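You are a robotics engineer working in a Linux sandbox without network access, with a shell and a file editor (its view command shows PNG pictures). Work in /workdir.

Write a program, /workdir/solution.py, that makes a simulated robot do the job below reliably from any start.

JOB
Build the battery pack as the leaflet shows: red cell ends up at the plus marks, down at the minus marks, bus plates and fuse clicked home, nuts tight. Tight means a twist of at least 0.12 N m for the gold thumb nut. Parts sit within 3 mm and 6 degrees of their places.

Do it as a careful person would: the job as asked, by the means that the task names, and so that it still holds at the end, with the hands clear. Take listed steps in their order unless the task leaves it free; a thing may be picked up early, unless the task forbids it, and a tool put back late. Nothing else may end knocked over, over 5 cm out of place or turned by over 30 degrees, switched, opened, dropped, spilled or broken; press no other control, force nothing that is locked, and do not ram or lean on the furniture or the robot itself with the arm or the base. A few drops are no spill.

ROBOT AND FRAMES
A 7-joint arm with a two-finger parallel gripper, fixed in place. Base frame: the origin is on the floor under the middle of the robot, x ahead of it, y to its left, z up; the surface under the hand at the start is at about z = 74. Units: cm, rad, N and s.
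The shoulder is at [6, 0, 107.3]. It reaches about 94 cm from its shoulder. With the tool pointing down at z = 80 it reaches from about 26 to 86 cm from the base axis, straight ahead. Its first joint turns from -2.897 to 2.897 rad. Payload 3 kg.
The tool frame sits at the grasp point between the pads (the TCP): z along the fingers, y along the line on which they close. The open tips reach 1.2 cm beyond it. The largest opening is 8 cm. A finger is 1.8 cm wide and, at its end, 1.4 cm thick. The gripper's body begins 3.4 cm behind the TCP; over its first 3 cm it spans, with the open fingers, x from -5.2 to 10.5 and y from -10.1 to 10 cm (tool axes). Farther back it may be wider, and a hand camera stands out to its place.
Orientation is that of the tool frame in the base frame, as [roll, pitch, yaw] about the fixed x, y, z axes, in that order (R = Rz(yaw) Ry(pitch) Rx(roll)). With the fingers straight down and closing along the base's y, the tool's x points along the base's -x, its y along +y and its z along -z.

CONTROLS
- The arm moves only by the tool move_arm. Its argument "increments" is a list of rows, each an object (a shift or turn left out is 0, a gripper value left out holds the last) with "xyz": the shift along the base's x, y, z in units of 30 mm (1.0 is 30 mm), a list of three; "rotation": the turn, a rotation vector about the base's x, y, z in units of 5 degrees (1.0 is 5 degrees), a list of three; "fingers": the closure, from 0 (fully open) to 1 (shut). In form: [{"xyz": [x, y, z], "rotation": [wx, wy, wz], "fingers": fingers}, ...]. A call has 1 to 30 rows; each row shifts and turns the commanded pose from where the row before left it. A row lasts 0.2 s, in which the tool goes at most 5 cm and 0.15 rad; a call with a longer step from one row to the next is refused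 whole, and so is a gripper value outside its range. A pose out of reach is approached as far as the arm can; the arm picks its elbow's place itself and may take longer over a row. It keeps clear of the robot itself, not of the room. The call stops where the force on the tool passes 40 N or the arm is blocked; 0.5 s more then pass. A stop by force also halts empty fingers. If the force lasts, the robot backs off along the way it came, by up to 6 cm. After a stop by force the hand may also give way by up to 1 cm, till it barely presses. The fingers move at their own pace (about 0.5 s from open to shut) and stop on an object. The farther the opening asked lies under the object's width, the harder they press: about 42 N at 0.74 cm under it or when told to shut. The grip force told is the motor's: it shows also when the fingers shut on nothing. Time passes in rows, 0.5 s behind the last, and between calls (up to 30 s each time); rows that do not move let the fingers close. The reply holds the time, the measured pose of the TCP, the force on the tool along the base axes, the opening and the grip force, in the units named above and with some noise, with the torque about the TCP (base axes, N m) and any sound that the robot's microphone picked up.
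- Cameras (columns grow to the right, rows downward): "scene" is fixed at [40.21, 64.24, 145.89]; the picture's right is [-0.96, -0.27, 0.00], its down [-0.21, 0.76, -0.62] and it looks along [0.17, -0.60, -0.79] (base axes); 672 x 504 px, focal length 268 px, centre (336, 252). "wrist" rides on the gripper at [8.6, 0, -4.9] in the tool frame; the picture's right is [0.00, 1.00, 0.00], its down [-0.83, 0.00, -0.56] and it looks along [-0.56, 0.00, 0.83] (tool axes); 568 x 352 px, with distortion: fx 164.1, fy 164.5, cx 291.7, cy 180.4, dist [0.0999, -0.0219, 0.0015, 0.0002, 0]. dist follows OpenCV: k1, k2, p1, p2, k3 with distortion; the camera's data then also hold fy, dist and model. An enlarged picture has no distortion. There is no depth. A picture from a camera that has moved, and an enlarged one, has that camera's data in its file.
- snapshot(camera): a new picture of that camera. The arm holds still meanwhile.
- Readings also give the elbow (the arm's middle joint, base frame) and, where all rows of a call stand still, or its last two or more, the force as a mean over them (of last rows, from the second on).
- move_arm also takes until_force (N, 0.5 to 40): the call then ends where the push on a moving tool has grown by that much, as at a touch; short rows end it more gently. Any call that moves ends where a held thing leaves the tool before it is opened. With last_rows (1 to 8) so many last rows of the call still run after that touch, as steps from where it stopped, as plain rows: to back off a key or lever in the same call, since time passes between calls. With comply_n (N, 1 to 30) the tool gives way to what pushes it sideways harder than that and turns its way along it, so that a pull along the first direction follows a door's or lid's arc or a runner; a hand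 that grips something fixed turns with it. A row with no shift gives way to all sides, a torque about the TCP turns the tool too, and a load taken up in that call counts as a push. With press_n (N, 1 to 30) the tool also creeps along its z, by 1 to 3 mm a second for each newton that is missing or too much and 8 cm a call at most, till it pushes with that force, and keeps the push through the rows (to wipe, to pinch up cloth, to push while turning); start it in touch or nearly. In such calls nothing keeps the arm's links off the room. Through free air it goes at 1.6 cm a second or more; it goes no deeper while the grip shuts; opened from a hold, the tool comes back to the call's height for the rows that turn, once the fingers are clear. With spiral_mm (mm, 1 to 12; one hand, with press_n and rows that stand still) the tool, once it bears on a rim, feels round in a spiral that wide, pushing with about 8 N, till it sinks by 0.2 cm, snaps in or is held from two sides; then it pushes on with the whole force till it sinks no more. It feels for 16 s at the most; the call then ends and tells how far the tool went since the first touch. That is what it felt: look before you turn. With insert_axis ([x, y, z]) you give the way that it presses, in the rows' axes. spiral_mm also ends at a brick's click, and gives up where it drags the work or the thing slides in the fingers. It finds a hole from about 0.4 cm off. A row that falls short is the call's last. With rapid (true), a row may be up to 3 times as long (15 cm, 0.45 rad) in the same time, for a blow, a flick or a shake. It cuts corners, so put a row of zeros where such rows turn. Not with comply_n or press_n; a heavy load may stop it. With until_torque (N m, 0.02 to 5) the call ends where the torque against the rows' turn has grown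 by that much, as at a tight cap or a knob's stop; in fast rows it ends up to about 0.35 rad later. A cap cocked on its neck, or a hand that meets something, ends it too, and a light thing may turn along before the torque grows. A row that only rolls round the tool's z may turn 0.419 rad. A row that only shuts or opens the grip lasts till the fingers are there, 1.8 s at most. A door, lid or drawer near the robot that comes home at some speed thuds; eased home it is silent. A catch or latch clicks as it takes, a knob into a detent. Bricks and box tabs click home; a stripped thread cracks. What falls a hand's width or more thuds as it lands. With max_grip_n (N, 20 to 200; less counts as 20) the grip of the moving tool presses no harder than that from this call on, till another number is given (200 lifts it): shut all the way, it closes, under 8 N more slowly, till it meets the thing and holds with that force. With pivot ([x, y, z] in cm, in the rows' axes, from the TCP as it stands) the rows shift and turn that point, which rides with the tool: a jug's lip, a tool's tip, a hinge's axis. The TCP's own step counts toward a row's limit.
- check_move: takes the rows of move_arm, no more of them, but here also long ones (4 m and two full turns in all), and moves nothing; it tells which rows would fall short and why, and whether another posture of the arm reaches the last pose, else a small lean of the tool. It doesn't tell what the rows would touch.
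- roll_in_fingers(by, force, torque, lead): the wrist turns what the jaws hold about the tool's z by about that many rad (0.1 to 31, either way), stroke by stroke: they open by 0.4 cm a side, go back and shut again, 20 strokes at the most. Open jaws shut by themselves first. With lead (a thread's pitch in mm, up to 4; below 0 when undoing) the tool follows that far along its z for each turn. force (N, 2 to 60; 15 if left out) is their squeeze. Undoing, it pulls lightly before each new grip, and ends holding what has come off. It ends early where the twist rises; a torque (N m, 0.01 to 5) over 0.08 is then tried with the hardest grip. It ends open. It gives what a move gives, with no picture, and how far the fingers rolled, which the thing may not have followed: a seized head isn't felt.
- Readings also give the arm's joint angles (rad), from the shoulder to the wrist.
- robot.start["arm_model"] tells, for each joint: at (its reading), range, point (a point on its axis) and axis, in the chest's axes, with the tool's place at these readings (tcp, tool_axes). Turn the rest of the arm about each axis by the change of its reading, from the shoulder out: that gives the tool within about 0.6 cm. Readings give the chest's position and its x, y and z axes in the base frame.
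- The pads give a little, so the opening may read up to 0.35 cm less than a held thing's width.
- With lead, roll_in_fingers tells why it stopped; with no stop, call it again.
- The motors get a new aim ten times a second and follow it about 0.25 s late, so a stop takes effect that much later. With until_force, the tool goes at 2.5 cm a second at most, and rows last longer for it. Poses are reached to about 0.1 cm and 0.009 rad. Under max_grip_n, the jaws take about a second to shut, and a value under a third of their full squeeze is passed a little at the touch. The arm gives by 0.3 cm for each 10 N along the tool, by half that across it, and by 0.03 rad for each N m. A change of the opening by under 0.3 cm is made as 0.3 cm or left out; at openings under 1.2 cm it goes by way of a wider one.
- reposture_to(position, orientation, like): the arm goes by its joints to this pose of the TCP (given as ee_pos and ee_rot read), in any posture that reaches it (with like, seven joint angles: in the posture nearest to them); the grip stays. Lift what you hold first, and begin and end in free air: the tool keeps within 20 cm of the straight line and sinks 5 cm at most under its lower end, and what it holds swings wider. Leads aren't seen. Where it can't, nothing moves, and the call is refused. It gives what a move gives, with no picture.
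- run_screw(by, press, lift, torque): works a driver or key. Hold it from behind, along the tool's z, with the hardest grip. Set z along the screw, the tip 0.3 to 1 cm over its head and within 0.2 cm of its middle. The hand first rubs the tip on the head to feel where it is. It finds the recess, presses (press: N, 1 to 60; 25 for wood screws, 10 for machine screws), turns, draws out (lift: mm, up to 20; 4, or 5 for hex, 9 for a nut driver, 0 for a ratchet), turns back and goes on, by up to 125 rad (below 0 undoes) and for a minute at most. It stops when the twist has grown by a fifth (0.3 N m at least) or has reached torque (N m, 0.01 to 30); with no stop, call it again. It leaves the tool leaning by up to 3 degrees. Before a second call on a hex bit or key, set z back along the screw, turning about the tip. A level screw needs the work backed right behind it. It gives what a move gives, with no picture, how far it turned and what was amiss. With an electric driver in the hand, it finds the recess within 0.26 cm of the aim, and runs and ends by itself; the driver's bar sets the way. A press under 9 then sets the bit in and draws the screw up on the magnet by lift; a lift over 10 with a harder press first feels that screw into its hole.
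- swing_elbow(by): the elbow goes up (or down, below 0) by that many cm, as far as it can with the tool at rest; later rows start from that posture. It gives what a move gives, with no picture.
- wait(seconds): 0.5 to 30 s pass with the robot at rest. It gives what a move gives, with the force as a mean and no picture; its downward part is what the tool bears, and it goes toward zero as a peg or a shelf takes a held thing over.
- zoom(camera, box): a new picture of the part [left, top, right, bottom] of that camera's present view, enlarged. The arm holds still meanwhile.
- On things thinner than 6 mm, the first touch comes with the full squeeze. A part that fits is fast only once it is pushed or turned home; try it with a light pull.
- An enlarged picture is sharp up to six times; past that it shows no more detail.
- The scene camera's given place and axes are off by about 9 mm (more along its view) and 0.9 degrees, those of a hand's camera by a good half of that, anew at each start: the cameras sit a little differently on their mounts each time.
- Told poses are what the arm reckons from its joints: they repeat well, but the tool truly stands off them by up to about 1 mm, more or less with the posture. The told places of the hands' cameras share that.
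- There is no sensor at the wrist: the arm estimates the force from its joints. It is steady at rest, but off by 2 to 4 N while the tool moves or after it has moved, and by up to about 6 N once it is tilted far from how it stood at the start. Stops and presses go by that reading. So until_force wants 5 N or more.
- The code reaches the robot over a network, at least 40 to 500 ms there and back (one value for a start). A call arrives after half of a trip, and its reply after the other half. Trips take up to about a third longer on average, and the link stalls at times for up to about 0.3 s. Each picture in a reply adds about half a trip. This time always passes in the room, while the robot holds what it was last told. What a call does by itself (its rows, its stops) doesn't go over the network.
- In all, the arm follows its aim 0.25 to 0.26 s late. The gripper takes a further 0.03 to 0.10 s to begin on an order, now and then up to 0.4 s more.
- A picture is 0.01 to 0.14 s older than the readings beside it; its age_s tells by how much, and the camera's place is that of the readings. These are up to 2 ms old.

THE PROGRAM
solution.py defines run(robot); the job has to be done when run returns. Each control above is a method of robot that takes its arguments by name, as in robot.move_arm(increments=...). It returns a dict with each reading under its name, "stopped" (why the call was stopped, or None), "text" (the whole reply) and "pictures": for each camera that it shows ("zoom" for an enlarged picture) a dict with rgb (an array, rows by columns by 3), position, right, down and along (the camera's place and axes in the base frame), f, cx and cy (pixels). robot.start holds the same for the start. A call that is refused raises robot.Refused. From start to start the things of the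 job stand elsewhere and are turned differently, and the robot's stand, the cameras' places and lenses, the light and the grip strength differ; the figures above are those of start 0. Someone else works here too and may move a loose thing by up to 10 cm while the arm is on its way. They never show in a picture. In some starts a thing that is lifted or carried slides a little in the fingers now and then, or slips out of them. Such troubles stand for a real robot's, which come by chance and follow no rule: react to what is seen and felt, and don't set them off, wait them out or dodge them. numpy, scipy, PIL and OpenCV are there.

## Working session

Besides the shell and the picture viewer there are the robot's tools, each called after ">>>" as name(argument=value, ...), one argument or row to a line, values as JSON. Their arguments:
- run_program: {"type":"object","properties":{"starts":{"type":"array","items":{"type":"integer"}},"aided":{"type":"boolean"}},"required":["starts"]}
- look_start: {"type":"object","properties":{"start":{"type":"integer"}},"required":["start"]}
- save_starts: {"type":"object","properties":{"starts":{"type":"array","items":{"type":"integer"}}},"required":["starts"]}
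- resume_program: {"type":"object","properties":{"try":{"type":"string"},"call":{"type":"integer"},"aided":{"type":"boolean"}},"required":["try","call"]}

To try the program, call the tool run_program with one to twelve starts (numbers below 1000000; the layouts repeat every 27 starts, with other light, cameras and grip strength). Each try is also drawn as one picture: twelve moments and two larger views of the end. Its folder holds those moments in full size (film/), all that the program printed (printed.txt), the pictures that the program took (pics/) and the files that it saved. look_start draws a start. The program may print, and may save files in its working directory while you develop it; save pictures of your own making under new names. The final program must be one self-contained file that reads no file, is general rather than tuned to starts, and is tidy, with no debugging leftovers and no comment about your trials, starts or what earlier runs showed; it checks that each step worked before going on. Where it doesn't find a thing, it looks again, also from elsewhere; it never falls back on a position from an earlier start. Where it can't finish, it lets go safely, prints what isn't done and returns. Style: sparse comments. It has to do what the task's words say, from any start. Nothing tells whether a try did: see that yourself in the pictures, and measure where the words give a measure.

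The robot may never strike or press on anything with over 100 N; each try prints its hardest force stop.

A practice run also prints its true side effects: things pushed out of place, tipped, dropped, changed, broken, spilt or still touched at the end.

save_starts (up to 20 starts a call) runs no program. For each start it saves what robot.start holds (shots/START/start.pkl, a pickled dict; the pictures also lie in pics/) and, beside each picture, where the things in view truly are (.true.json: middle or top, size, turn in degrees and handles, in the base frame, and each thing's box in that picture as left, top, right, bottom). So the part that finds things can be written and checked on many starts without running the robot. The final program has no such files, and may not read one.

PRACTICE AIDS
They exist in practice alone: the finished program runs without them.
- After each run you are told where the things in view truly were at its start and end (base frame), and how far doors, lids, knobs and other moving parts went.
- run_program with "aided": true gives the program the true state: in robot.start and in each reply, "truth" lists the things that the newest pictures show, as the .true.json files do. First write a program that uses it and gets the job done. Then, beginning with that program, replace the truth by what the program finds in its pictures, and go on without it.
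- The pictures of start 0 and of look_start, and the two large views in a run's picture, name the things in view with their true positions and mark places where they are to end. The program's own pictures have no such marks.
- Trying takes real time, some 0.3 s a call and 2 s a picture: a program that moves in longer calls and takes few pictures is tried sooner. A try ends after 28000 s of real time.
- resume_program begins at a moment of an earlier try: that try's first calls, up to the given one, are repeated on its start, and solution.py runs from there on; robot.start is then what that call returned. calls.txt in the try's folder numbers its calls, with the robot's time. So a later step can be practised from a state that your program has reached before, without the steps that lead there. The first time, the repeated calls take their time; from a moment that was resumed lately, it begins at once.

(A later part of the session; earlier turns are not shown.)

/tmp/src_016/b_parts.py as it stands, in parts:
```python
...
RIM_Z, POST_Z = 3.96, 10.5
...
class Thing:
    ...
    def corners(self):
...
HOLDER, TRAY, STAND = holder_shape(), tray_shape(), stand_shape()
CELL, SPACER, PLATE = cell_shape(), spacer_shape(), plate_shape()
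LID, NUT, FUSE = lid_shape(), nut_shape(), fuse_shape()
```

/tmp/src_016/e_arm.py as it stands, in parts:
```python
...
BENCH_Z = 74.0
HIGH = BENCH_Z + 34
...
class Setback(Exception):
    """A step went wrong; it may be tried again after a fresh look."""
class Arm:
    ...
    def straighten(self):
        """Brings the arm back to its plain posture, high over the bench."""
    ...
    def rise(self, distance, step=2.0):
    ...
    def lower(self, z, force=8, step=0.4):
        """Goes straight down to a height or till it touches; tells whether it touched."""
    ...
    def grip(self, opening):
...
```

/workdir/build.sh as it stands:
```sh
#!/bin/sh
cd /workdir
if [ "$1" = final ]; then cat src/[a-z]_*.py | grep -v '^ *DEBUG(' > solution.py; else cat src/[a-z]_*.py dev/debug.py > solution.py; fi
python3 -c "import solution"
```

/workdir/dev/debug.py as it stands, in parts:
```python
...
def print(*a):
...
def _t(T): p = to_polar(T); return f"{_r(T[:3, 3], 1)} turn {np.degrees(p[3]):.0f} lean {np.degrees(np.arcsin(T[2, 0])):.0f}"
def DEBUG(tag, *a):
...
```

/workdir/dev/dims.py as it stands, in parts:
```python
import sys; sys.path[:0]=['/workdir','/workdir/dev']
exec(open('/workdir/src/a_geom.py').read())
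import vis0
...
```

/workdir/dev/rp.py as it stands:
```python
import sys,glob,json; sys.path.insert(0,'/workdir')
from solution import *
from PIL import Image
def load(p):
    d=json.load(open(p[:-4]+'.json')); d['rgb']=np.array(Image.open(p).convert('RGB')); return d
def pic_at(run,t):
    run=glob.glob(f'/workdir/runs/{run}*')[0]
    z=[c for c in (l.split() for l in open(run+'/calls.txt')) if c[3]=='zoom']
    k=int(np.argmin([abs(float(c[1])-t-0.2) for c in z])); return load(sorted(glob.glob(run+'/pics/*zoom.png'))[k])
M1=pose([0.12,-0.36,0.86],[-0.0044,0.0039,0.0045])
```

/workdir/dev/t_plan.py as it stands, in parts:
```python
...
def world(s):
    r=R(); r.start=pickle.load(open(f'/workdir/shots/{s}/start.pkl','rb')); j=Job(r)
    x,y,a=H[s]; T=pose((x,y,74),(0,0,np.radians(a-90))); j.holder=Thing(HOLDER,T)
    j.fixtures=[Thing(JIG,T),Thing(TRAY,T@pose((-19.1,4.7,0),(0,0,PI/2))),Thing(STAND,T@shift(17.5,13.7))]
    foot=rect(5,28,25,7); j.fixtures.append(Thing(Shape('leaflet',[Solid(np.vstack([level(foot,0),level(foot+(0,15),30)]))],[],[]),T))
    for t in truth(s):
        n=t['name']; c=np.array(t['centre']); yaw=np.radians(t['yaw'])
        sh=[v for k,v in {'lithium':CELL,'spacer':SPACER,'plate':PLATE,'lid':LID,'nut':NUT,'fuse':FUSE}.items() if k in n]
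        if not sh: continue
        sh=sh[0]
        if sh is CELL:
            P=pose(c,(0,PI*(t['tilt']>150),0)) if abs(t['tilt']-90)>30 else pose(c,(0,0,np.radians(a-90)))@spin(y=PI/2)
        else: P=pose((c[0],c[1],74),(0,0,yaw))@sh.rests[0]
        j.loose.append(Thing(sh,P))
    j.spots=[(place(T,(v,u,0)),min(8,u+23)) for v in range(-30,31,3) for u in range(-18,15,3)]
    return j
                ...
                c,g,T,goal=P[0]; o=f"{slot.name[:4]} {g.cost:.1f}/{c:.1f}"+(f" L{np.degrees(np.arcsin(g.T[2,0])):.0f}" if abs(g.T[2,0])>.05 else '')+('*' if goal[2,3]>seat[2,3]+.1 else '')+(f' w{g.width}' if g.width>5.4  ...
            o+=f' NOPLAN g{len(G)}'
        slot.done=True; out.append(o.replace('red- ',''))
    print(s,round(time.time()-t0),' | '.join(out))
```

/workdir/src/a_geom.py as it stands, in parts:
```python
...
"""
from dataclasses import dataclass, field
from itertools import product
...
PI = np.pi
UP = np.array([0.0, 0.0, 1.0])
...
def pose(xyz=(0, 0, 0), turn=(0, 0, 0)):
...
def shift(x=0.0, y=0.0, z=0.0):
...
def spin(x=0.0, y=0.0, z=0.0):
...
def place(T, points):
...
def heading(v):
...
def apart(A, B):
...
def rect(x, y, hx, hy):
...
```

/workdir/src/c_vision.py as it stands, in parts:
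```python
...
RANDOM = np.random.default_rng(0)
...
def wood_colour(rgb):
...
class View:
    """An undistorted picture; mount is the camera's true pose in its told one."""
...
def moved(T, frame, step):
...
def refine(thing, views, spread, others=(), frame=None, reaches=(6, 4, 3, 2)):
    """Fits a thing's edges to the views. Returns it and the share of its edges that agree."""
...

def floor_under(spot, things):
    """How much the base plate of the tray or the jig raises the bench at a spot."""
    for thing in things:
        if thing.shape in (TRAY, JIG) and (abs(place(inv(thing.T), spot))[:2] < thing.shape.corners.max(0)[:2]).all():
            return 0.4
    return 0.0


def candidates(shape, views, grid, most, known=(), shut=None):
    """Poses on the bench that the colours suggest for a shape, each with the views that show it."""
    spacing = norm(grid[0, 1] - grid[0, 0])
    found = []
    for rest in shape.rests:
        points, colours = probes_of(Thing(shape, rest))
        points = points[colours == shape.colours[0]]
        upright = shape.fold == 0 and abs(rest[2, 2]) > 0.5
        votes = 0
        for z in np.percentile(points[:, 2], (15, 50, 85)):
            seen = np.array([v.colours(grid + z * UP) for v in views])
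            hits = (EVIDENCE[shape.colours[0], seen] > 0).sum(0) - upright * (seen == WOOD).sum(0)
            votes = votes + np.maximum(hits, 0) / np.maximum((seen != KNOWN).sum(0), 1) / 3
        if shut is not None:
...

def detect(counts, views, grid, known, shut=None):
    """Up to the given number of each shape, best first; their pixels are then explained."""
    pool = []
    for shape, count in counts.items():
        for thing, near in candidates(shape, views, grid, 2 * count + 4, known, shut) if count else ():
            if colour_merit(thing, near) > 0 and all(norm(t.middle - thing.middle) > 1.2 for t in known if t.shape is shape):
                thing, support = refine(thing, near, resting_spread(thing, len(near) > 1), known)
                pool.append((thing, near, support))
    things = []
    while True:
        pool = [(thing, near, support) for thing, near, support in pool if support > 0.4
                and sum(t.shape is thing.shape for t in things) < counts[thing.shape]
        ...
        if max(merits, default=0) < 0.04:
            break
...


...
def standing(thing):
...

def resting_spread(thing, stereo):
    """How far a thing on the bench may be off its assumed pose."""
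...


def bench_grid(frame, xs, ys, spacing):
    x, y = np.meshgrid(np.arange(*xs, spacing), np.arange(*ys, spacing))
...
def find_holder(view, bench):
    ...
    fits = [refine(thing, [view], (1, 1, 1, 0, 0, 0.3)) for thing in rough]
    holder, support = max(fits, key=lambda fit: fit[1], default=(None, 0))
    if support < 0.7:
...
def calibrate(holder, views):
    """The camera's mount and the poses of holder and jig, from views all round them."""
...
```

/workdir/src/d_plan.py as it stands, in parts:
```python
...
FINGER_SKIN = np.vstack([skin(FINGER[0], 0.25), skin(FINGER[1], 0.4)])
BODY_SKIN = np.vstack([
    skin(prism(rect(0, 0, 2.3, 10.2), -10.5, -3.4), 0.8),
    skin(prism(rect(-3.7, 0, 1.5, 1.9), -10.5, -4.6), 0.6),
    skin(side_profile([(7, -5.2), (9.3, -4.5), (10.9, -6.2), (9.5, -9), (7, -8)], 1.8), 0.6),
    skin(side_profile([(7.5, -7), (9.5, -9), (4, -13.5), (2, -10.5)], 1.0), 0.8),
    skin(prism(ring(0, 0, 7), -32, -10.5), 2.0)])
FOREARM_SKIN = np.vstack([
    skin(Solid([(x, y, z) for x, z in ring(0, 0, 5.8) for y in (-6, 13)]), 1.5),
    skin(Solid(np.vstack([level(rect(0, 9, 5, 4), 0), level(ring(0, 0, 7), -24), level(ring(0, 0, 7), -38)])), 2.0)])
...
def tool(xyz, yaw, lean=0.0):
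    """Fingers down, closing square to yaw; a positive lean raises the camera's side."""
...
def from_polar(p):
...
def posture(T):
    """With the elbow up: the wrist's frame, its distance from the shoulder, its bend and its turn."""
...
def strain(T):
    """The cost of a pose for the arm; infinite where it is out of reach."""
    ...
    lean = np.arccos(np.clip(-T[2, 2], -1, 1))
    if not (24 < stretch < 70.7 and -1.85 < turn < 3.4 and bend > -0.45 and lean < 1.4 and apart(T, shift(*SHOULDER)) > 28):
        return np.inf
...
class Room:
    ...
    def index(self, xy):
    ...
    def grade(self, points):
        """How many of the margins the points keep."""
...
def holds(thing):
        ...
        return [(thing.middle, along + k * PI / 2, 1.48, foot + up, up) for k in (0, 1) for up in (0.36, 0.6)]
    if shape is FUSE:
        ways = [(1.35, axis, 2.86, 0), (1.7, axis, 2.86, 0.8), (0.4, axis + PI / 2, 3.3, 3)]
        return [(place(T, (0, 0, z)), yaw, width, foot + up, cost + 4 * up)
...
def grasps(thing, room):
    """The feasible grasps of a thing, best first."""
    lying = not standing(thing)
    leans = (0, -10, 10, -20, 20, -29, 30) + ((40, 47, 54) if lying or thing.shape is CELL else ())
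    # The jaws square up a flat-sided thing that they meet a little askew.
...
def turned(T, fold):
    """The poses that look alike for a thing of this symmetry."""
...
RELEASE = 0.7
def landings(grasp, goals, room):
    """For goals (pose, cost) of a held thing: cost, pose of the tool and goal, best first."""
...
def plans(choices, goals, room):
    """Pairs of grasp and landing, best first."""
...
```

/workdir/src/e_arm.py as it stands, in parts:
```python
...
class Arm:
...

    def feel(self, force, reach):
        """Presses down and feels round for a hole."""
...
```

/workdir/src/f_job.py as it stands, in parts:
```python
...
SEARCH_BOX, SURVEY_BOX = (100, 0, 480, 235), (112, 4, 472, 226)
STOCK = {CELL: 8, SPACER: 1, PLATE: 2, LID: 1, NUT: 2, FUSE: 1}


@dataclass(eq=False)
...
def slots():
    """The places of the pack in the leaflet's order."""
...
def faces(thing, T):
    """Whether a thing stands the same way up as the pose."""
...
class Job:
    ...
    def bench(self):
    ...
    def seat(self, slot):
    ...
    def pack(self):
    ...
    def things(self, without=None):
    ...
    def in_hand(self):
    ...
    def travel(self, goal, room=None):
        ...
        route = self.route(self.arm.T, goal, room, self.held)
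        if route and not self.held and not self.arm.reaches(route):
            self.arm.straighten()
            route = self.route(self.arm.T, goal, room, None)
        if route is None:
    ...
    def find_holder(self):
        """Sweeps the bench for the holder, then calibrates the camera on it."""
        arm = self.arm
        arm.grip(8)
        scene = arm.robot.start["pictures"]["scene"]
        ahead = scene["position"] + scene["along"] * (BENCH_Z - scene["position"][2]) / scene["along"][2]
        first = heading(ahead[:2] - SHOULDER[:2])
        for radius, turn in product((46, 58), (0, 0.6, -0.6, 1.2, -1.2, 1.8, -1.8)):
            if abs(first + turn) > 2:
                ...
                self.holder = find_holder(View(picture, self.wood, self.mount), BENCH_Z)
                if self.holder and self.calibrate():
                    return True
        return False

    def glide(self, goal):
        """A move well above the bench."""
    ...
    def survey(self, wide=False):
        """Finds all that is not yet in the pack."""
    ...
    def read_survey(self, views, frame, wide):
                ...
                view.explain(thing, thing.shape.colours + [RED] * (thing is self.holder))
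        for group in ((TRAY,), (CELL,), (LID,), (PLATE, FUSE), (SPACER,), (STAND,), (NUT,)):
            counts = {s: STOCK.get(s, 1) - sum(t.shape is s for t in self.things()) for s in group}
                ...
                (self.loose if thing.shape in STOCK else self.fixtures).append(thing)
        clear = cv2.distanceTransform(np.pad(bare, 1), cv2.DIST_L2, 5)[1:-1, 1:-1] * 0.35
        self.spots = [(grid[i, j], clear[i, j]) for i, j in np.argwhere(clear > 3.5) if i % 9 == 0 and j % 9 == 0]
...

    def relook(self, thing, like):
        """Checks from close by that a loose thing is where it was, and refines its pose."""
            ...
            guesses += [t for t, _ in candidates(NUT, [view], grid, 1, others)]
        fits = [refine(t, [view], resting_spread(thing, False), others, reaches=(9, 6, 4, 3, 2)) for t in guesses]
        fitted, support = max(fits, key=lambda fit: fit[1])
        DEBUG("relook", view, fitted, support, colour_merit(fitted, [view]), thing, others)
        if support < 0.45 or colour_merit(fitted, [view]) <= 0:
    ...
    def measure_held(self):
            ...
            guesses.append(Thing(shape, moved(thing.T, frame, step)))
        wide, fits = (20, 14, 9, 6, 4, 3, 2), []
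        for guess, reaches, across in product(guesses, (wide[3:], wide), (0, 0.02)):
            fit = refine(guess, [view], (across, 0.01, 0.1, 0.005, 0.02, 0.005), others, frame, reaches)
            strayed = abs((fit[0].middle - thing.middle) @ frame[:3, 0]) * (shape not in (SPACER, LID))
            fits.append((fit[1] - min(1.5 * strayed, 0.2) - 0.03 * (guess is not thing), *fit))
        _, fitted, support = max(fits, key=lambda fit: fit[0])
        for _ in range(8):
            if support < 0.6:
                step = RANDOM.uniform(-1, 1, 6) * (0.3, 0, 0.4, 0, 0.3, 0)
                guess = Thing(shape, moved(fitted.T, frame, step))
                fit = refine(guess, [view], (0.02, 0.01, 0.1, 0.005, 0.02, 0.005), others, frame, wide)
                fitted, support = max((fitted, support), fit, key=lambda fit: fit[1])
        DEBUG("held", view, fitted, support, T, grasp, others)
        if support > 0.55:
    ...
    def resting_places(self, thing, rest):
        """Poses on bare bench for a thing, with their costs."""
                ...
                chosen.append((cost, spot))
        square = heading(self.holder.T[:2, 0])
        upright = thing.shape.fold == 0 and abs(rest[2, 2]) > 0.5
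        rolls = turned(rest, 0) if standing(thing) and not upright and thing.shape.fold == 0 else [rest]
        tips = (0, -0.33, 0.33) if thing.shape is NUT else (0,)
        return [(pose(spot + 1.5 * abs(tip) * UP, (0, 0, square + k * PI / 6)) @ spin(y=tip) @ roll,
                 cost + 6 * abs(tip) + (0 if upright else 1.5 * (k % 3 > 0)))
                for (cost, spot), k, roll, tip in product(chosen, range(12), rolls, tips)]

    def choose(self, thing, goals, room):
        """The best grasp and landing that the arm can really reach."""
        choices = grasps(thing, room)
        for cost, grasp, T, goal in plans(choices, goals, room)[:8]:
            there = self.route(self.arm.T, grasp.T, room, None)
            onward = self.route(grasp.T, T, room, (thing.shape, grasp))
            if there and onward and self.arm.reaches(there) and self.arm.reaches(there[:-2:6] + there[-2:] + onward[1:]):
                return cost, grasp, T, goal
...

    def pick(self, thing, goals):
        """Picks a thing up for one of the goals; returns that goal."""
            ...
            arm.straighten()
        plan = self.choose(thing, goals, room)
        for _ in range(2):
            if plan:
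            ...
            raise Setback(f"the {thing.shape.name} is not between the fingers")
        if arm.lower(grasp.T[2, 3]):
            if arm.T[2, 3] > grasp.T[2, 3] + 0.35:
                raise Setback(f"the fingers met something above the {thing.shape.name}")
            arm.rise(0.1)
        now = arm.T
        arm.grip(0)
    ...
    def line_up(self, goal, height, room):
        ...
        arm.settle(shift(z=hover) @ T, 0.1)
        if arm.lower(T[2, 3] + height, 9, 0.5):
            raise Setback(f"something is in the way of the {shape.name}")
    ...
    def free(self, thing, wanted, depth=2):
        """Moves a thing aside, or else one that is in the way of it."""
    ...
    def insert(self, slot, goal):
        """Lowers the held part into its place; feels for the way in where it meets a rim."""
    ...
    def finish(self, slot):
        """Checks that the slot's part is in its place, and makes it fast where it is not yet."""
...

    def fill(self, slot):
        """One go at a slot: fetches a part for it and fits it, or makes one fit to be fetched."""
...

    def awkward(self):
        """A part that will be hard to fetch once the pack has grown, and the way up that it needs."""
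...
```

```bash
cd /workdir && cat > dev/ed.py <<'E'
def sub(f,a,b,n=1):
    s=open('/workdir/src/'+f).read(); assert s.count(a)>=1,(f,a)
    if n==1: assert s.count(a)==1,(f,a,s.count(a))
    open('/workdir/src/'+f,'w').write(s.replace(a,b))
def between(f,a,b,new):
    s=open('/workdir/src/'+f).read(); i=s.index(a); j=s.index(b,i+1) if b else len(s)
    open('/workdir/src/'+f,'w').write(s[:i]+new+s[j:])
E
python3 - <<'E'
import sys; sys.path.insert(0,'dev')
from ed import *
sub('d_plan.py','-1.85 < turn < 3.4','-1.9 < turn < 3.5')
between('f_job.py','        square = heading(self.holder','    def choose','''        square = heading(self.holder.T[:2, 0])
        upright = thing.shape.fold == 0 and abs(rest[2, 2]) > 0.5
        rolls = turned(rest, 0) if standing(thing) and not upright and thing.shape.fold == 0 else [rest]
        tips = (0, -0.33, 0.33) if thing.shape is NUT else (0,)
        goals = [(pose(spot + 1.5 * abs(tip) * UP, (0, 0, square + k * PI / 6)) @ spin(y=tip) @ roll,
                  cost + 6 * abs(tip) + (0 if upright else 1.5 * (k % 3 > 0)))
                 for (cost, spot), k, roll, tip in product(chosen, range(12), rolls, tips)]
        if thing.shape is FUSE:
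            # It will be fetched from there with the fingers leaning steeply toward its blades.
            room = self.room(thing)
            goals = [(T @ spin(z=side), cost + 2 * room.cost(tool(T[:3, 3] + 1.2 * UP, heading(T[:2, 2]), 0.9), 2.86, 4.2))
                     for (T, cost), side in product(goals, (0, PI))]
        return goals

''')
E
./build.sh; cd dev; python3 - <<'E'
s=open('t_plan.py').read()
s=s.replace('rect(5,28,25,7)','rect(10,28,21,7)')
s=s.replace('''            o+=f' NOPLAN g{len(G)}'
''','''            o+=f' NOPLAN g{len(G)}'
        if slot.shape is FUSE:
            if th not in j.loose: j.loose.append(th)
            P=plans(G,j.resting_places(th,FUSE.rests[0]),room)
            if P:
                o+=f' restage {P[0][1].cost:.1f}/{P[0][0]:.1f} {place(inv(j.holder.T),P[0][3][:3,3])[:2].round()}'; th.T=P[0][3]
                for c,g,T,goal in plans(grasps(th,room),j.goals(slot),room)[:1]: o+=f" then {g.cost:.1f}/{c:.1f} {S._t(g.T)} -> {S._t(T)} bend {posture(T)[2]:.2f}"+('*' if goal[2,3]>seat[2,3]+.1 else '')
''')
s=s.replace("    print(s,round","    out=[o for o in out if 'fuse' in o or 'AWK' in o or '-' in o.replace('L-','')]\n    print(s,round")
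open('t_plan.py','w').write(s)
E
python3 t_plan.py 0 1 2 3 4 5 6 7 8 9 10 11 12 13
```

```text
[0] 0 12 fuse - NOPLAN g46
[0] 1 13 fuse - NOPLAN g62
[0] 2 13 fuse - NOPLAN g99
[0] 3 12 nut 2 - | fuse 5.7/9.1 L40*
[0] 4 11 fuse 6.6/11.7 L47*
[0] 5 12 fuse 8.3/11.4 L40*
[0] 6 11 AWK nut[-1.  8.] g68 rest1 0.4/2.2 | fuse - NOPLAN g12
[0] 7 14 fuse - NOPLAN g77
[0] 8 10 AWK cell[-10.   3.] g31 rest0 3.2/4.2 | AWK cell[-10.   6.] g36 rest0 0.4/1.8 | red-u - | red-u - | fuse 7.4/12.6 L47*
[0] 9 12 AWK cell[-10.   3.] g0 | red-u - | fuse 9.0/11.7 L47*
[0] 10 12 fuse - NOPLAN g28
[0] 11 13 fuse - NOPLAN g21
[0] 12 13 fuse 5.2/7.8 L47*
[0] 13 12 AWK cell[-22.  -9.] g53 rest0 1.2/2.0 | red-u - | fuse - NOPLAN g101
```

```bash
cd /workdir && sed -i 's/T\[:3, 3\] + 1.2 \* UP, heading(T\[:2, 2\]), 0.9)/T[:3, 3] + 1.3 * UP, heading(T[:2, 2]), 0.82)/' src/f_job.py && ./build.sh; cd dev; cat > t_x.py <<'E'
from t_plan import *
for s in (0,2,6,8):
  j=world(s)
  for sl in j.slots[:-1]: sl.done=True
  j.loose=[t for t in j.loose if t.shape is FUSE]; th=j.loose[0]; room=j.room(th)
  th.T=pose(place(j.holder.T,(15,-10,0)),(0,0,heading(j.holder.T[:2,0])+PI/2))@FUSE.rests[0]
  G=grasps(th,room); seen=set()
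  for g in G:
    L=round(np.degrees(np.arcsin(g.T[2,0])))
    key=(L,g.width,g.held[:3,3].round(2).tobytes())
    for goal,c in j.goals(j.slots[-1]):
      T=goal@inv(g.held)
      if T[2,2]<-.4 and abs(T[2,1])<.14 and g.width<3 and g.cost<4:
        tips=place(T,np.vstack([(FINGER_SKIN+(0,w/2,0))*(1,s_,1) for w in (2.86,3.56) for s_ in (-1,1)]))
        if strain(T)<9: print(s,L,round(g.cost,1),c,S._t(T),f'strain {strain(T):.1f} bend {posture(T)[2]:.2f}',room.grade(tips),room.grade(place(T,BODY_SKIN)),room.grade(place(posture(T)[0],FOREARM_SKIN)))
E
python3 t_x.py | head -60
```

```text
[0] 0 30 1.2 0 [57.1, 13.0, 86.2] turn 166 lean -60 strain 1.9 bend 1.97 0 0 4
[0] 0 30 1.2 1 [57.1, 13.0, 86.7] turn 166 lean -60 strain 1.9 bend 1.98 1 1 4
[0] 0 -29 1.3 0 [57.1, 13.0, 86.2] turn -14 lean 61 strain 1.7 bend 1.99 0 0 4
[0] 0 -29 1.3 1 [57.1, 13.0, 86.7] turn -14 lean 61 strain 1.7 bend 2.00 1 0 4
[0] 0 40 1.5 0 [57.1, 13.0, 86.2] turn 166 lean -50 strain 1.6 bend 1.74 0 4 4
[0] 0 40 1.5 1 [57.1, 13.0, 86.7] turn 166 lean -50 strain 1.6 bend 1.74 0 4 4
[0] 0 47 1.6 0 [57.1, 13.0, 86.2] turn 166 lean -43 strain 1.4 bend 1.58 0 4 4
[0] 0 47 1.6 1 [57.1, 13.0, 86.7] turn 166 lean -43 strain 1.4 bend 1.58 1 4 4
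[0] 0 30 2.0 0 [57.1, 13.0, 86.6] turn 166 lean -60 strain 1.9 bend 1.98 0 0 4
[0] 0 30 2.0 1 [57.1, 13.0, 87.0] turn 166 lean -60 strain 1.9 bend 1.98 4 1 4
[0] 0 -29 2.1 0 [57.1, 13.0, 86.6] turn -14 lean 61 strain 1.7 bend 2.00 0 0 4
[0] 0 -29 2.1 1 [57.1, 13.0, 87.0] turn -14 lean 61 strain 1.7 bend 2.01 4 0 4
[0] 0 30 2.2 0 [57.4, 13.0, 86.2] turn 166 lean -60 strain 1.9 bend 1.98 0 0 4
[0] 0 30 2.2 1 [57.4, 13.0, 86.7] turn 166 lean -60 strain 1.9 bend 1.98 1 0 4
[0] 0 40 2.3 0 [57.1, 13.0, 86.6] turn 166 lean -50 strain 1.6 bend 1.74 0 4 4
[0] 0 40 2.3 1 [57.1, 13.0, 87.0] turn 166 lean -50 strain 1.6 bend 1.75 4 4 4
[0] 0 -29 2.3 0 [57.4, 13.0, 86.2] turn -14 lean 61 strain 1.7 bend 2.00 0 0 4
[0] 0 -29 2.3 1 [57.4, 13.0, 86.7] turn -14 lean 61 strain 1.7 bend 2.01 1 0 4
[0] 0 40 2.4 0 [57.4, 13.0, 86.2] turn 166 lean -50 strain 1.6 bend 1.74 0 4 4
[0] 0 40 2.4 1 [57.4, 13.0, 86.7] turn 166 lean -50 strain 1.6 bend 1.75 2 4 4
[0] 0 47 2.4 0 [57.1, 13.0, 86.6] turn 166 lean -43 strain 1.4 bend 1.58 0 4 4
[0] 0 47 2.4 1 [57.1, 13.0, 87.0] turn 166 lean -43 strain 1.4 bend 1.59 4 4 4
[0] 0 47 2.6 0 [57.4, 13.0, 86.2] turn 166 lean -43 strain 1.4 bend 1.58 1 4 4
[0] 0 47 2.6 1 [57.4, 13.0, 86.7] turn 166 lean -43 strain 1.4 bend 1.59 2 4 4
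[0] 0 30 3.0 0 [57.4, 13.0, 86.6] turn 166 lean -60 strain 1.9 bend 1.98 0 0 4
[0] 0 30 3.0 1 [57.4, 13.0, 87.0] turn 166 lean -60 strain 1.9 bend 1.99 4 0 4
[0] 0 -29 3.1 0 [57.4, 13.0, 86.6] turn -14 lean 61 strain 1.7 bend 2.01 0 0 4
[0] 0 -29 3.1 1 [57.4, 13.0, 87.0] turn -14 lean 61 strain 1.7 bend 2.01 4 0 4
[0] 0 40 3.2 0 [57.4, 13.0, 86.6] turn 166 lean -50 strain 1.6 bend 1.75 1 4 4
[0] 0 40 3.2 1 [57.4, 13.0, 87.0] turn 166 lean -50 strain 1.6 bend 1.76 4 4 4
[0] 0 47 3.4 0 [57.4, 13.0, 86.6] turn 166 lean -43 strain 1.4 bend 1.59 2 4 4
[0] 0 47 3.4 1 [57.4, 13.0, 87.0] turn 166 lean -43 strain 1.4 bend 1.59 4 4 4
[0] 2 30 1.2 0 [57.1, 3.0, 86.2] turn 177 lean -60 strain 1.9 bend 1.95 0 0 4
[0] 2 30 1.2 1 [57.1, 3.0, 86.7] turn 177 lean -60 strain 1.9 bend 1.96 1 1 4
[0] 2 -29 1.3 0 [57.1, 3.0, 86.2] turn -3 lean 61 strain 1.7 bend 1.97 0 0 4
[0] 2 -29 1.3 1 [57.1, 3.0, 86.7] turn -3 lean 61 strain 1.7 bend 1.98 1 0 4
[0] 2 40 1.5 0 [57.1, 3.0, 86.2] turn 177 lean -50 strain 1.6 bend 1.72 0 4 4
[0] 2 40 1.5 1 [57.1, 3.0, 86.7] turn 177 lean -50 strain 1.6 bend 1.73 0 4 4
[0] 2 47 1.6 0 [57.1, 3.0, 86.2] turn 177 lean -43 strain 1.4 bend 1.56 0 4 4
[0] 2 47 1.6 1 [57.1, 3.0, 86.7] turn 177 lean -43 strain 1.4 bend 1.57 1 4 4
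[0] 2 30 2.0 0 [57.1, 3.0, 86.6] turn 177 lean -60 strain 1.9 bend 1.96 0 0 4
[0] 2 30 2.0 1 [57.1, 3.0, 87.0] turn 177 lean -60 strain 1.9 bend 1.96 4 1 4
[0] 2 -29 2.1 0 [57.1, 3.0, 86.6] turn -3 lean 61 strain 1.7 bend 1.98 0 0 4
[0] 2 -29 2.1 1 [57.1, 3.0, 87.0] turn -3 lean 61 strain 1.7 bend 1.99 4 0 4
[0] 2 30 2.2 0 [57.4, 3.0, 86.2] turn 177 lean -60 strain 1.9 bend 1.96 0 0 4
[0] 2 30 2.2 1 [57.4, 3.0, 86.7] turn 177 lean -60 strain 1.9 bend 1.96 1 0 4
[0] 2 40 2.3 0 [57.1, 3.0, 86.6] turn 177 lean -50 strain 1.6 bend 1.73 0 4 4
[0] 2 40 2.3 1 [57.1, 3.0, 87.0] turn 177 lean -50 strain 1.6 bend 1.73 4 4 4
[0] 2 -29 2.3 0 [57.4, 3.0, 86.2] turn -3 lean 61 strain 1.7 bend 1.98 0 0 4
[0] 2 -29 2.3 1 [57.4, 3.0, 86.7] turn -3 lean 61 strain 1.7 bend 1.99 1 0 4
[0] 2 40 2.4 0 [57.4, 3.0, 86.2] turn 177 lean -50 strain 1.6 bend 1.73 0 4 4
[0] 2 40 2.4 1 [57.4, 3.0, 86.7] turn 177 lean -50 strain 1.6 bend 1.73 2 4 4
[0] 2 47 2.4 0 [57.1, 3.0, 86.6] turn 177 lean -43 strain 1.4 bend 1.57 0 4 4
[0] 2 47 2.4 1 [57.1, 3.0, 87.0] turn 177 lean -43 strain 1.4 bend 1.57 4 4 4
[0] 2 47 2.6 0 [57.4, 3.0, 86.2] turn 177 lean -43 strain 1.4 bend 1.57 1 4 4
[0] 2 47 2.6 1 [57.4, 3.0, 86.7] turn 177 lean -43 strain 1.4 bend 1.57 2 4 4
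[0] 2 30 3.0 0 [57.4, 3.0, 86.6] turn 177 lean -60 strain 1.9 bend 1.96 0 0 4
[0] 2 30 3.0 1 [57.4, 3.0, 87.0] turn 177 lean -60 strain 1.9 bend 1.97 4 0 4
[0] 2 -29 3.1 0 [57.4, 3.0, 86.6] turn -3 lean 61 strain 1.7 bend 1.99 0 0 4
[0] 2 -29 3.1 1 [57.4, 3.0, 87.0] turn -3 lean 61 strain 1.7 bend 1.99 4 0 4
```

```bash
cd /workdir/dev; python3 t_plan.py 0 1 2 3 4 5 6 7 8 9 10 11 12 13 | cut -c1-330
```

```text
[0] 0 13 fuse - NOPLAN g46 restage 1.3/6.1 [30.  6.] then 2.4/4.8 [62.0, -16.7, 75.6] turn 107 lean 47 -> [57.1, 13.0, 87.0] turn 166 lean -43 bend 1.59*
[0] 1 12 fuse - NOPLAN g62 restage 0.8/5.1 [21. -0.] then 2.2/4.8 [57.3, -14.0, 75.6] turn 15 lean 40 -> [57.1, 8.0, 87.0] turn 171 lean -50 bend 1.74*
[0] 2 13 fuse - NOPLAN g99 restage 0.4/4.5 [30. -3.] then 2.2/4.8 [54.3, -28.0, 75.6] turn 30 lean 40 -> [57.1, 3.0, 87.0] turn 177 lean -50 bend 1.73*
[0] 3 12 nut 2 - | fuse 5.7/9.1 L40* restage 2.4/7.2 [21. -0.] then 2.2/5.5 [54.0, 34.2, 75.6] turn 10 lean 40 -> [38.3, 49.6, 87.0] turn 168 lean -50 bend 1.96*
[0] 4 10 fuse 6.6/11.7 L47* restage 0.4/4.6 [27. -3.] then 3.0/8.7 [54.5, 34.7, 75.8] turn 99 lean 47 -> [36.5, 54.9, 86.7] turn -16 lean -43 bend -0.38*
[0] 5 12 fuse 8.3/11.4 L40* restage 0.6/5.2 [21.  0.] then 2.5/4.9 [57.5, 28.7, 75.6] turn -74 lean 47 -> [41.8, 46.0, 87.0] turn 173 lean -43 bend 1.74*
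[0] 6 11 AWK nut[-1.  8.] g68 rest1 0.4/2.2 | fuse - NOPLAN g12 restage 2.5/7.4 [18. -9.] then 2.5/7.4 [52.6, 35.2, 75.6] turn -82 lean 47 -> [43.8, 55.1, 87.0] turn -11 lean -43 bend -0.33*
[0] 7 13 fuse - NOPLAN g77 restage 0.3/4.8 [21. -0.] then 2.2/4.8 [57.3, -9.0, 75.6] turn 10 lean 40 -> [57.1, 13.0, 87.0] turn 166 lean -50 bend 1.75*
[0] 8 10 AWK cell[-10.   3.] g31 rest0 3.2/4.2 | AWK cell[-10.   6.] g36 rest0 0.4/1.8 | red-u - | red-u - | fuse 7.4/12.6 L47* restage 6.2/11.1 [30. -9.] then 2.4/7.5 [62.0, -21.7, 75.6] turn 111 lean 47 -> [69.9, 8.0, 87.0] turn -7 lean -43 bend -0.40*
[0] 9 12 AWK cell[-10.   3.] g0 | red-u - | fuse 9.0/11.7 L47* restage 3.5/7.9 [24.  3.] then 2.5/5.1 [54.7, 35.8, 75.6] turn -81 lean 47 -> [34.8, 53.1, 87.0] turn 163 lean -43 bend 1.78*
[0] 10 12 fuse - NOPLAN g28 restage 3.7/8.0 [27. -9.]
[0] 11 13 fuse - NOPLAN g21 restage 6.0/10.1 [30.  9.] then 2.4/4.8 [65.0, -11.7, 75.6] turn 101 lean 47 -> [57.1, 18.0, 87.0] turn 161 lean -43 bend 1.60*
[0] 12 12 fuse 5.2/7.8 L47* restage 3.9/8.3 [21. -0.] then 2.2/5.8 [50.4, 37.7, 75.6] turn 5 lean 40 -> [34.7, 53.1, 87.0] turn 163 lean -50 bend 1.99*
[0] 13 11 AWK cell[-22.  -9.] g53 rest0 1.2/2.0 | red-u - | fuse - NOPLAN g101 restage 0.5/5.0 [27. -9.]
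```

```bash
cd /workdir && python3 - <<'E'
import sys; sys.path.insert(0,'dev')
from ed import *
sub('d_plan.py','bend > -0.45','bend > -0.7')
sub('d_plan.py','((40, 47, 54) if','((40, 47, 52) if')
sub('d_plan.py','''    if shape is FUSE:
        ways =''','''    if shape is FUSE and standing(thing):
        return [(thing.middle, along + turn, width, foot + 2.0, cost) for turn, width, cost in ((PI / 2, 2.86, 0), (0, 0.86, 0.5))]
    if shape is FUSE:
        ways =''')
sub('e_arm.py','''    def feel(self''','''    def descend(self, z):
        """Goes down to a height and tells whether it got there. The felt force can mislead, so it tries twice."""
        return any(not self.lower(z) or self.T[2, 3] < z + 0.35 for _ in range(2))

    def feel(self''')
sub('f_job.py','''        if arm.lower(grasp.T[2, 3]):
            if arm.T[2, 3] > grasp.T[2, 3] + 0.35:
                raise Setback(f"the fingers met something above the {thing.shape.name}")
            arm.rise(0.1)
''','''        if not arm.descend(grasp.T[2, 3]):
            raise Setback(f"the fingers met something above the {thing.shape.name}")
        if arm.state["stopped"]:
            arm.rise(0.1)
''')
sub('f_job.py','''        if arm.lower(T[2, 3] + height, 9, 0.5):''','''        if not arm.descend(T[2, 3] + height):''')
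sub('f_job.py','''        if route and not self.held and not self.arm.reaches(route):
            self.arm.straighten()
            route = self.route(self.arm.T, goal, room, None)''','''        if route and not self.arm.reaches(route):
            self.arm.straighten()
            route = self.route(self.arm.T, goal, room, self.held)''')

# fits
sub('c_vision.py','''def floor_under(''','''def retried(fit, enough, frame, jitter, refit):
    """A fit (thing, support), bettered from guesses round it for as long as it is poor."""
    for _ in range(8):
        if fit[1] < enough:
            guess = Thing(fit[0].shape, moved(fit[0].T, frame, RANDOM.uniform(-1, 1, 6) * jitter))
            fit = max(fit, refit(guess), key=support_of)
    return fit


def support_of(fit):
    return fit[1]


def floor_under(''')
sub('c_vision.py','key=lambda fit: fit[1], default','key=support_of, default')
between('f_job.py','        fits = [refine(t, [view], resting_spread(thing, False), others, reaches=(9, 6','        DEBUG("relook"','''
        def refit(guess):
            return refine(guess, [view], resting_spread(guess), others, reaches=(12, 8, 6, 4, 3, 2))

        jitter = np.sign(resting_spread(thing)) * (0.5, 0.5, 0, 0, 0, 0.1)
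        fitted, support = retried(max(map(refit, guesses), key=support_of), 0.72, pose(thing.middle), jitter, refit)
''')
sub('f_job.py','resting_spread(thing, False)','resting_spread(thing)')
between('f_job.py','        wide, fits = (20','        DEBUG("held"','''        wide, fits = (20, 14, 9, 6, 4, 3, 2), []
        long = shape in (SPACER, LID)

        def refit(guess, reaches=wide, across=0.02):
            return refine(guess, [view], (across, 0.01, 0.1, 0.005 * long, 0.02, 0.005 * long), others, frame, reaches)

        for guess, reaches, across in product(guesses, (wide[3:], wide), (0, 0.02)):
            fit = refit(guess, reaches, across)
            strayed = 0 if long else abs((fit[0].middle - thing.middle) @ frame[:3, 0])
            fits.append((fit, fit[1] - min(1.5 * strayed, 0.2) - 0.03 * (guess is not thing)))
        fitted, support = retried(max(fits, key=support_of)[0], 0.6, frame, (0.3, 0, 0.4, 0, 0.3, 0), refit)
''')
between('c_vision.py','def resting_spread','def bench_grid','''def resting_spread(thing, propped=False):
    """How far a thing at rest may be off its assumed pose."""
    round_ = thing.shape.fold == 0 and standing(thing)
    return 1, 1, 0.15 * propped, 0.05 * propped, 0.05 * propped, 0 if round_ else 0.3


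''')
sub('c_vision.py','''                thing, support = refine(thing, near, resting_spread(thing, len(near) > 1), known)
''','''                thing, support = fit_resting(thing, near, known)
''')
sub('c_vision.py','''def detect(''','''def fit_resting(thing, views, others):
    """Fits a thing as lying flat or, where several views clearly say so, as propped on something."""
    flat = refine(thing, views, resting_spread(thing), others)
    if len(views) < 2 or flat[1] > 0.93:
        return flat
    propped = max((refine(guess, views, resting_spread(thing, True), others, reaches=reaches)
                   for guess, reaches in ((flat[0], (6, 4, 3, 2)), (thing, (12, 9, 6, 4, 3, 2)))), key=support_of)
    return propped if propped[1] > flat[1] + 0.08 else flat


def detect(''')
sub('c_vision.py','''    found = []
    for rest in shape.rests:
        points''','''    found = [(Thing(FUSE, t.T @ shift(z=1.5)), views) for t in known if t.shape is STAND and shape is FUSE]
    for rest in shape.rests:
        points''')

between('f_job.py','        for group in ((TRAY,)','        clear = cv2.dist','''        for group in ((TRAY,), (CELL,), (LID,), (PLATE, FUSE), (SPACER,), (STAND,), (NUT,), (FUSE,)):
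            self.seek(group, views, grid, shut > 0)
        for height in {RIM_Z, max(t.corners[:, 2].max() for t in self.pack()[-1:]) - self.bench}:
            self.seek(STOCK, views, bench_grid(self.holder.T @ shift(z=height - 0.4), (-7, 7), (-3.5, 3.5), 0.35))
''')
sub('f_job.py','''        for height in {RIM_Z, max(t.corners[:, 2].max() for t in self.pack()[-1:]) - self.bench}:
''','''        for height in {RIM_Z} | {DECKS.get(t.shape, RIM_Z) for t in self.pack()[-1:]}:
''')
sub('f_job.py','''NUT: 2, FUSE: 1}
''','''NUT: 2, FUSE: 1}
DECKS = {CELL: 7.9, SPACER: 7.9, PLATE: 8.1, LID: 9.58, NUT: 9.58}      # where a part may land on the pack
''')
sub('f_job.py','''    def relook(self''','''    def missing(self, shape):
        return STOCK.get(shape, 1) - sum(t.shape is shape for t in self.things())

    def seek(self, shapes, views, grid, shut=None):
        known = [t for t in self.things() if t.shape.colours]
        for thing in detect({shape: self.missing(shape) for shape in shapes}, views, grid, known, shut):
            (self.loose if thing.shape in STOCK else self.fixtures).append(thing)

    def relook(self''')

# planning with a limit, recovery
sub('f_job.py','''    def choose(self, thing, goals, room):
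        """The best grasp and landing that the arm can really reach."""
        choices = grasps(thing, room)
''','''    def choose(self, thing, goals, room, limit):
        """The best grasp (of those that cost less than the limit) and landing that the arm can really reach."""
        choices = [grasp for grasp in grasps(thing, room) if grasp.cost < limit]
''')
sub('f_job.py','def pick(self, thing, goals):','def pick(self, thing, goals, limit=np.inf):')
sub('f_job.py','''        plan = self.choose(thing, goals, room)
        for _ in''','''        plan = self.choose(thing, goals, room, limit)
        for _ in''')
sub('f_job.py','''                plan = self.choose(thing, goals, room)
''','''                plan = self.choose(thing, goals, room, limit + 1)
''')
between('f_job.py','    def fill(self','    def awkward','''    def fill(self, slot, attempt):
        """One go at a slot: fetches a part for it and fits it, or makes one fit to be fetched."""
        if slot.tried and self.finish(slot):
            return
        slot.tried = slot.fast = False
        if self.stale:
            self.survey()
        seat = self.seat(slot)
        if self.missing(slot.shape) and not any(t.shape is slot.shape and faces(t, seat) for t in self.loose):
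            self.survey(wide=True)
        for thing in self.loose:
            if thing.shape is not slot.shape and self.on_pack(thing) and self.free(thing, np.eye(4)):
                return
        parts = sorted((t for t in self.loose if t.shape is slot.shape), key=lambda t: apart(t.T, seat))
        if not parts:
            raise Setback(f"no {slot.shape.name} in sight")
        ready = [t for t in parts if faces(t, seat) or slot.shape is not CELL]
        if self.on_pack(parts[0]):
            parts, ready = parts[:1], [t for t in ready if t is parts[0]]
        for thing in ready:
            goal = self.pick(thing, self.goals(slot), 4.5 if slot.shape is FUSE and attempt == 0 else np.inf)
            if goal is not None:
                self.insert(slot, goal)
                if not self.finish(slot):
                    raise Setback("it is not in its place")
                return
        for thing in ready + sorted((t for t in parts if t not in ready), key=standing):
            if self.free(thing, seat):
                return
        raise Setback(f"no way to take hold of a {slot.shape.name}")

    def on_pack(self, thing):
        return (abs(place(inv(self.holder.T), thing.middle)[:2]) < (7, 3.5)).all()

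    def set_aside(self):
        """Sets what is in the fingers down on bare bench."""
        arm, thing, room = self.arm, self.in_hand(), self.room()
        arm.rise(max(self.bench + 12 - thing.corners[:, 2].min(), 0.5))
        rests = sorted(thing.shape.rests, key=lambda rest: abs(rest[2, 2] - thing.T[2, 2]))
        for rest in rests[:2]:
            for _, T, _ in landings(self.held[1], self.resting_places(thing, rest), room)[:5]:
                route = self.route(arm.T, shift(z=1.5) @ T, room, self.held)
                if route and arm.reaches(route):
                    return arm.travel(route, 3.0)

    def recover(self):
        """Gets the hand empty and clear after a setback."""
        arm = self.arm
        for step in (self.set_aside, lambda: arm.lower(self.bench)):
            if self.held and arm.opening > 0.4:
                with suppress(Setback):
                    step()
        self.stale, self.held = True, None
        with suppress(Setback):
            arm.grip(arm.opening + RELEASE)
            arm.rise(max(self.bench + 16 - arm.T[2, 3], 1))

''')
sub('f_job.py','''            for _ in range(8):
                try:
                    if not slot.done:
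                        self.fill(slot)''','''            for attempt in range(10):
                try:
                    if not slot.done:
                        self.fill(slot, attempt)''')
sub('f_job.py','''                if self.holder and self.calibrate():
                    return True
''','''                if self.holder and self.calibrate():
                    return True
''')
sub('a_geom.py','from dataclasses','from contextlib import suppress\nfrom dataclasses')
between('f_job.py','''        for radius, turn in product((46, 58)''','    def glide','''        for radius, turn in product((46, 58, 52), (0, 0.6, -0.6, 1.2, -1.2, 1.8, -1.8)):
            try:
                if abs(first + turn) < 2 and self.spot_holder(from_polar((radius, first + turn, HIGH, 0, 0, 0))):
                    return True
            except Setback as setback:
                print(setback)
                arm.straighten()
        return False

    def spot_holder(self, T):
        self.arm.grip(8)
        self.glide(T)
        picture = self.arm.picture(SEARCH_BOX)
        self.wood = wood_colour(picture["rgb"])
        if self.wood is None:
            return False
        self.holder = find_holder(View(picture, self.wood, self.mount), BENCH_Z)
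        return self.holder is not None and self.calibrate()

''')
sub('f_job.py','''        arm = self.arm
        arm.grip(8)
        scene =''','''        arm = self.arm
        scene =''')
E
./build.sh; cd dev; python3 t_sur.py 016 015 014; python3 t_plan.py 4 6 8 10 13 | cut -c1-330
```

```text
[0] 4 11 fuse 5.2/11.3 L40* restage 0.4/4.6 [27. -3.] then 2.2/8.2 [54.3, 34.9, 75.6] turn 99 lean 40 -> [36.7, 55.1, 87.0] turn -16 lean -50 bend -0.58*
[0] 6 12 AWK nut[-1.  8.] g68 rest1 0.4/2.2 | fuse - NOPLAN g12 restage 2.5/7.4 [18. -9.] then 3.6/7.3 [52.6, 35.2, 75.8] turn -82 lean 52 -> [43.7, 55.0, 86.6] turn -11 lean -38 bend -0.18
[0] 8 10 AWK cell[-10.   3.] g31 rest0 3.2/4.2 | AWK cell[-10.   6.] g36 rest0 0.4/1.8 | red-u - | red-u - | fuse 7.4/12.6 L47* restage 6.2/11.1 [30. -9.] then 2.4/7.5 [62.0, -21.7, 75.6] turn 111 lean 47 -> [69.9, 8.0, 87.0] turn -7 lean -43 bend -0.40*
[0] 10 12 fuse - NOPLAN g29 restage 3.7/8.0 [27. -9.] then 3.4/6.1 [57.1, 23.6, 75.8] turn 110 lean 52 -> [45.5, 49.7, 86.6] turn 173 lean -38 bend 1.79
[0] 13 12 AWK cell[-22.  -9.] g55 rest0 1.2/2.0 | red-u - | fuse - NOPLAN g103 restage 0.5/5.0 [27. -9.] then 4.1/6.8 [58.9, 23.6, 75.8] turn 21 lean 52 -> [45.5, 49.7, 86.6] turn 173 lean -38 bend 1.79Traceback (most recent call last):
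  File "/workdir/dev/t_sur.py", line 22, in <module>
    t0=time.time(); job,views=survey_of(d); tr=truth(int(d.split('start')[1])%27)
                              ~~~~~~~~~^^^
  File "/workdir/dev/t_sur.py", line 8, in survey_of
    st=pickle.load(open(d+'/state0.pkl','rb'))
                   ~~~~^^^^^^^^^^^^^^^^^^^^^^
FileNotFoundError: [Errno 2] No such file or directory: '/workdir/runs/014_start1/state0.pkl'
```

```bash
cd /workdir/dev; python3 t_sur.py 016
```

```text
016_start0 25s ['jig', 'leaflet', 'leaflet', 'tray', 'fuse stand'] miss {} odd []
016_start5 26s ['jig', 'leaflet', 'leaflet', 'tray', 'fuse stand'] miss {} odd []
016_start8 22s ['jig', 'leaflet', 'tray', 'fuse stand'] miss {} odd []
016_start9 24s ['jig', 'leaflet', 'tray', 'fuse stand'] miss {} odd []
```

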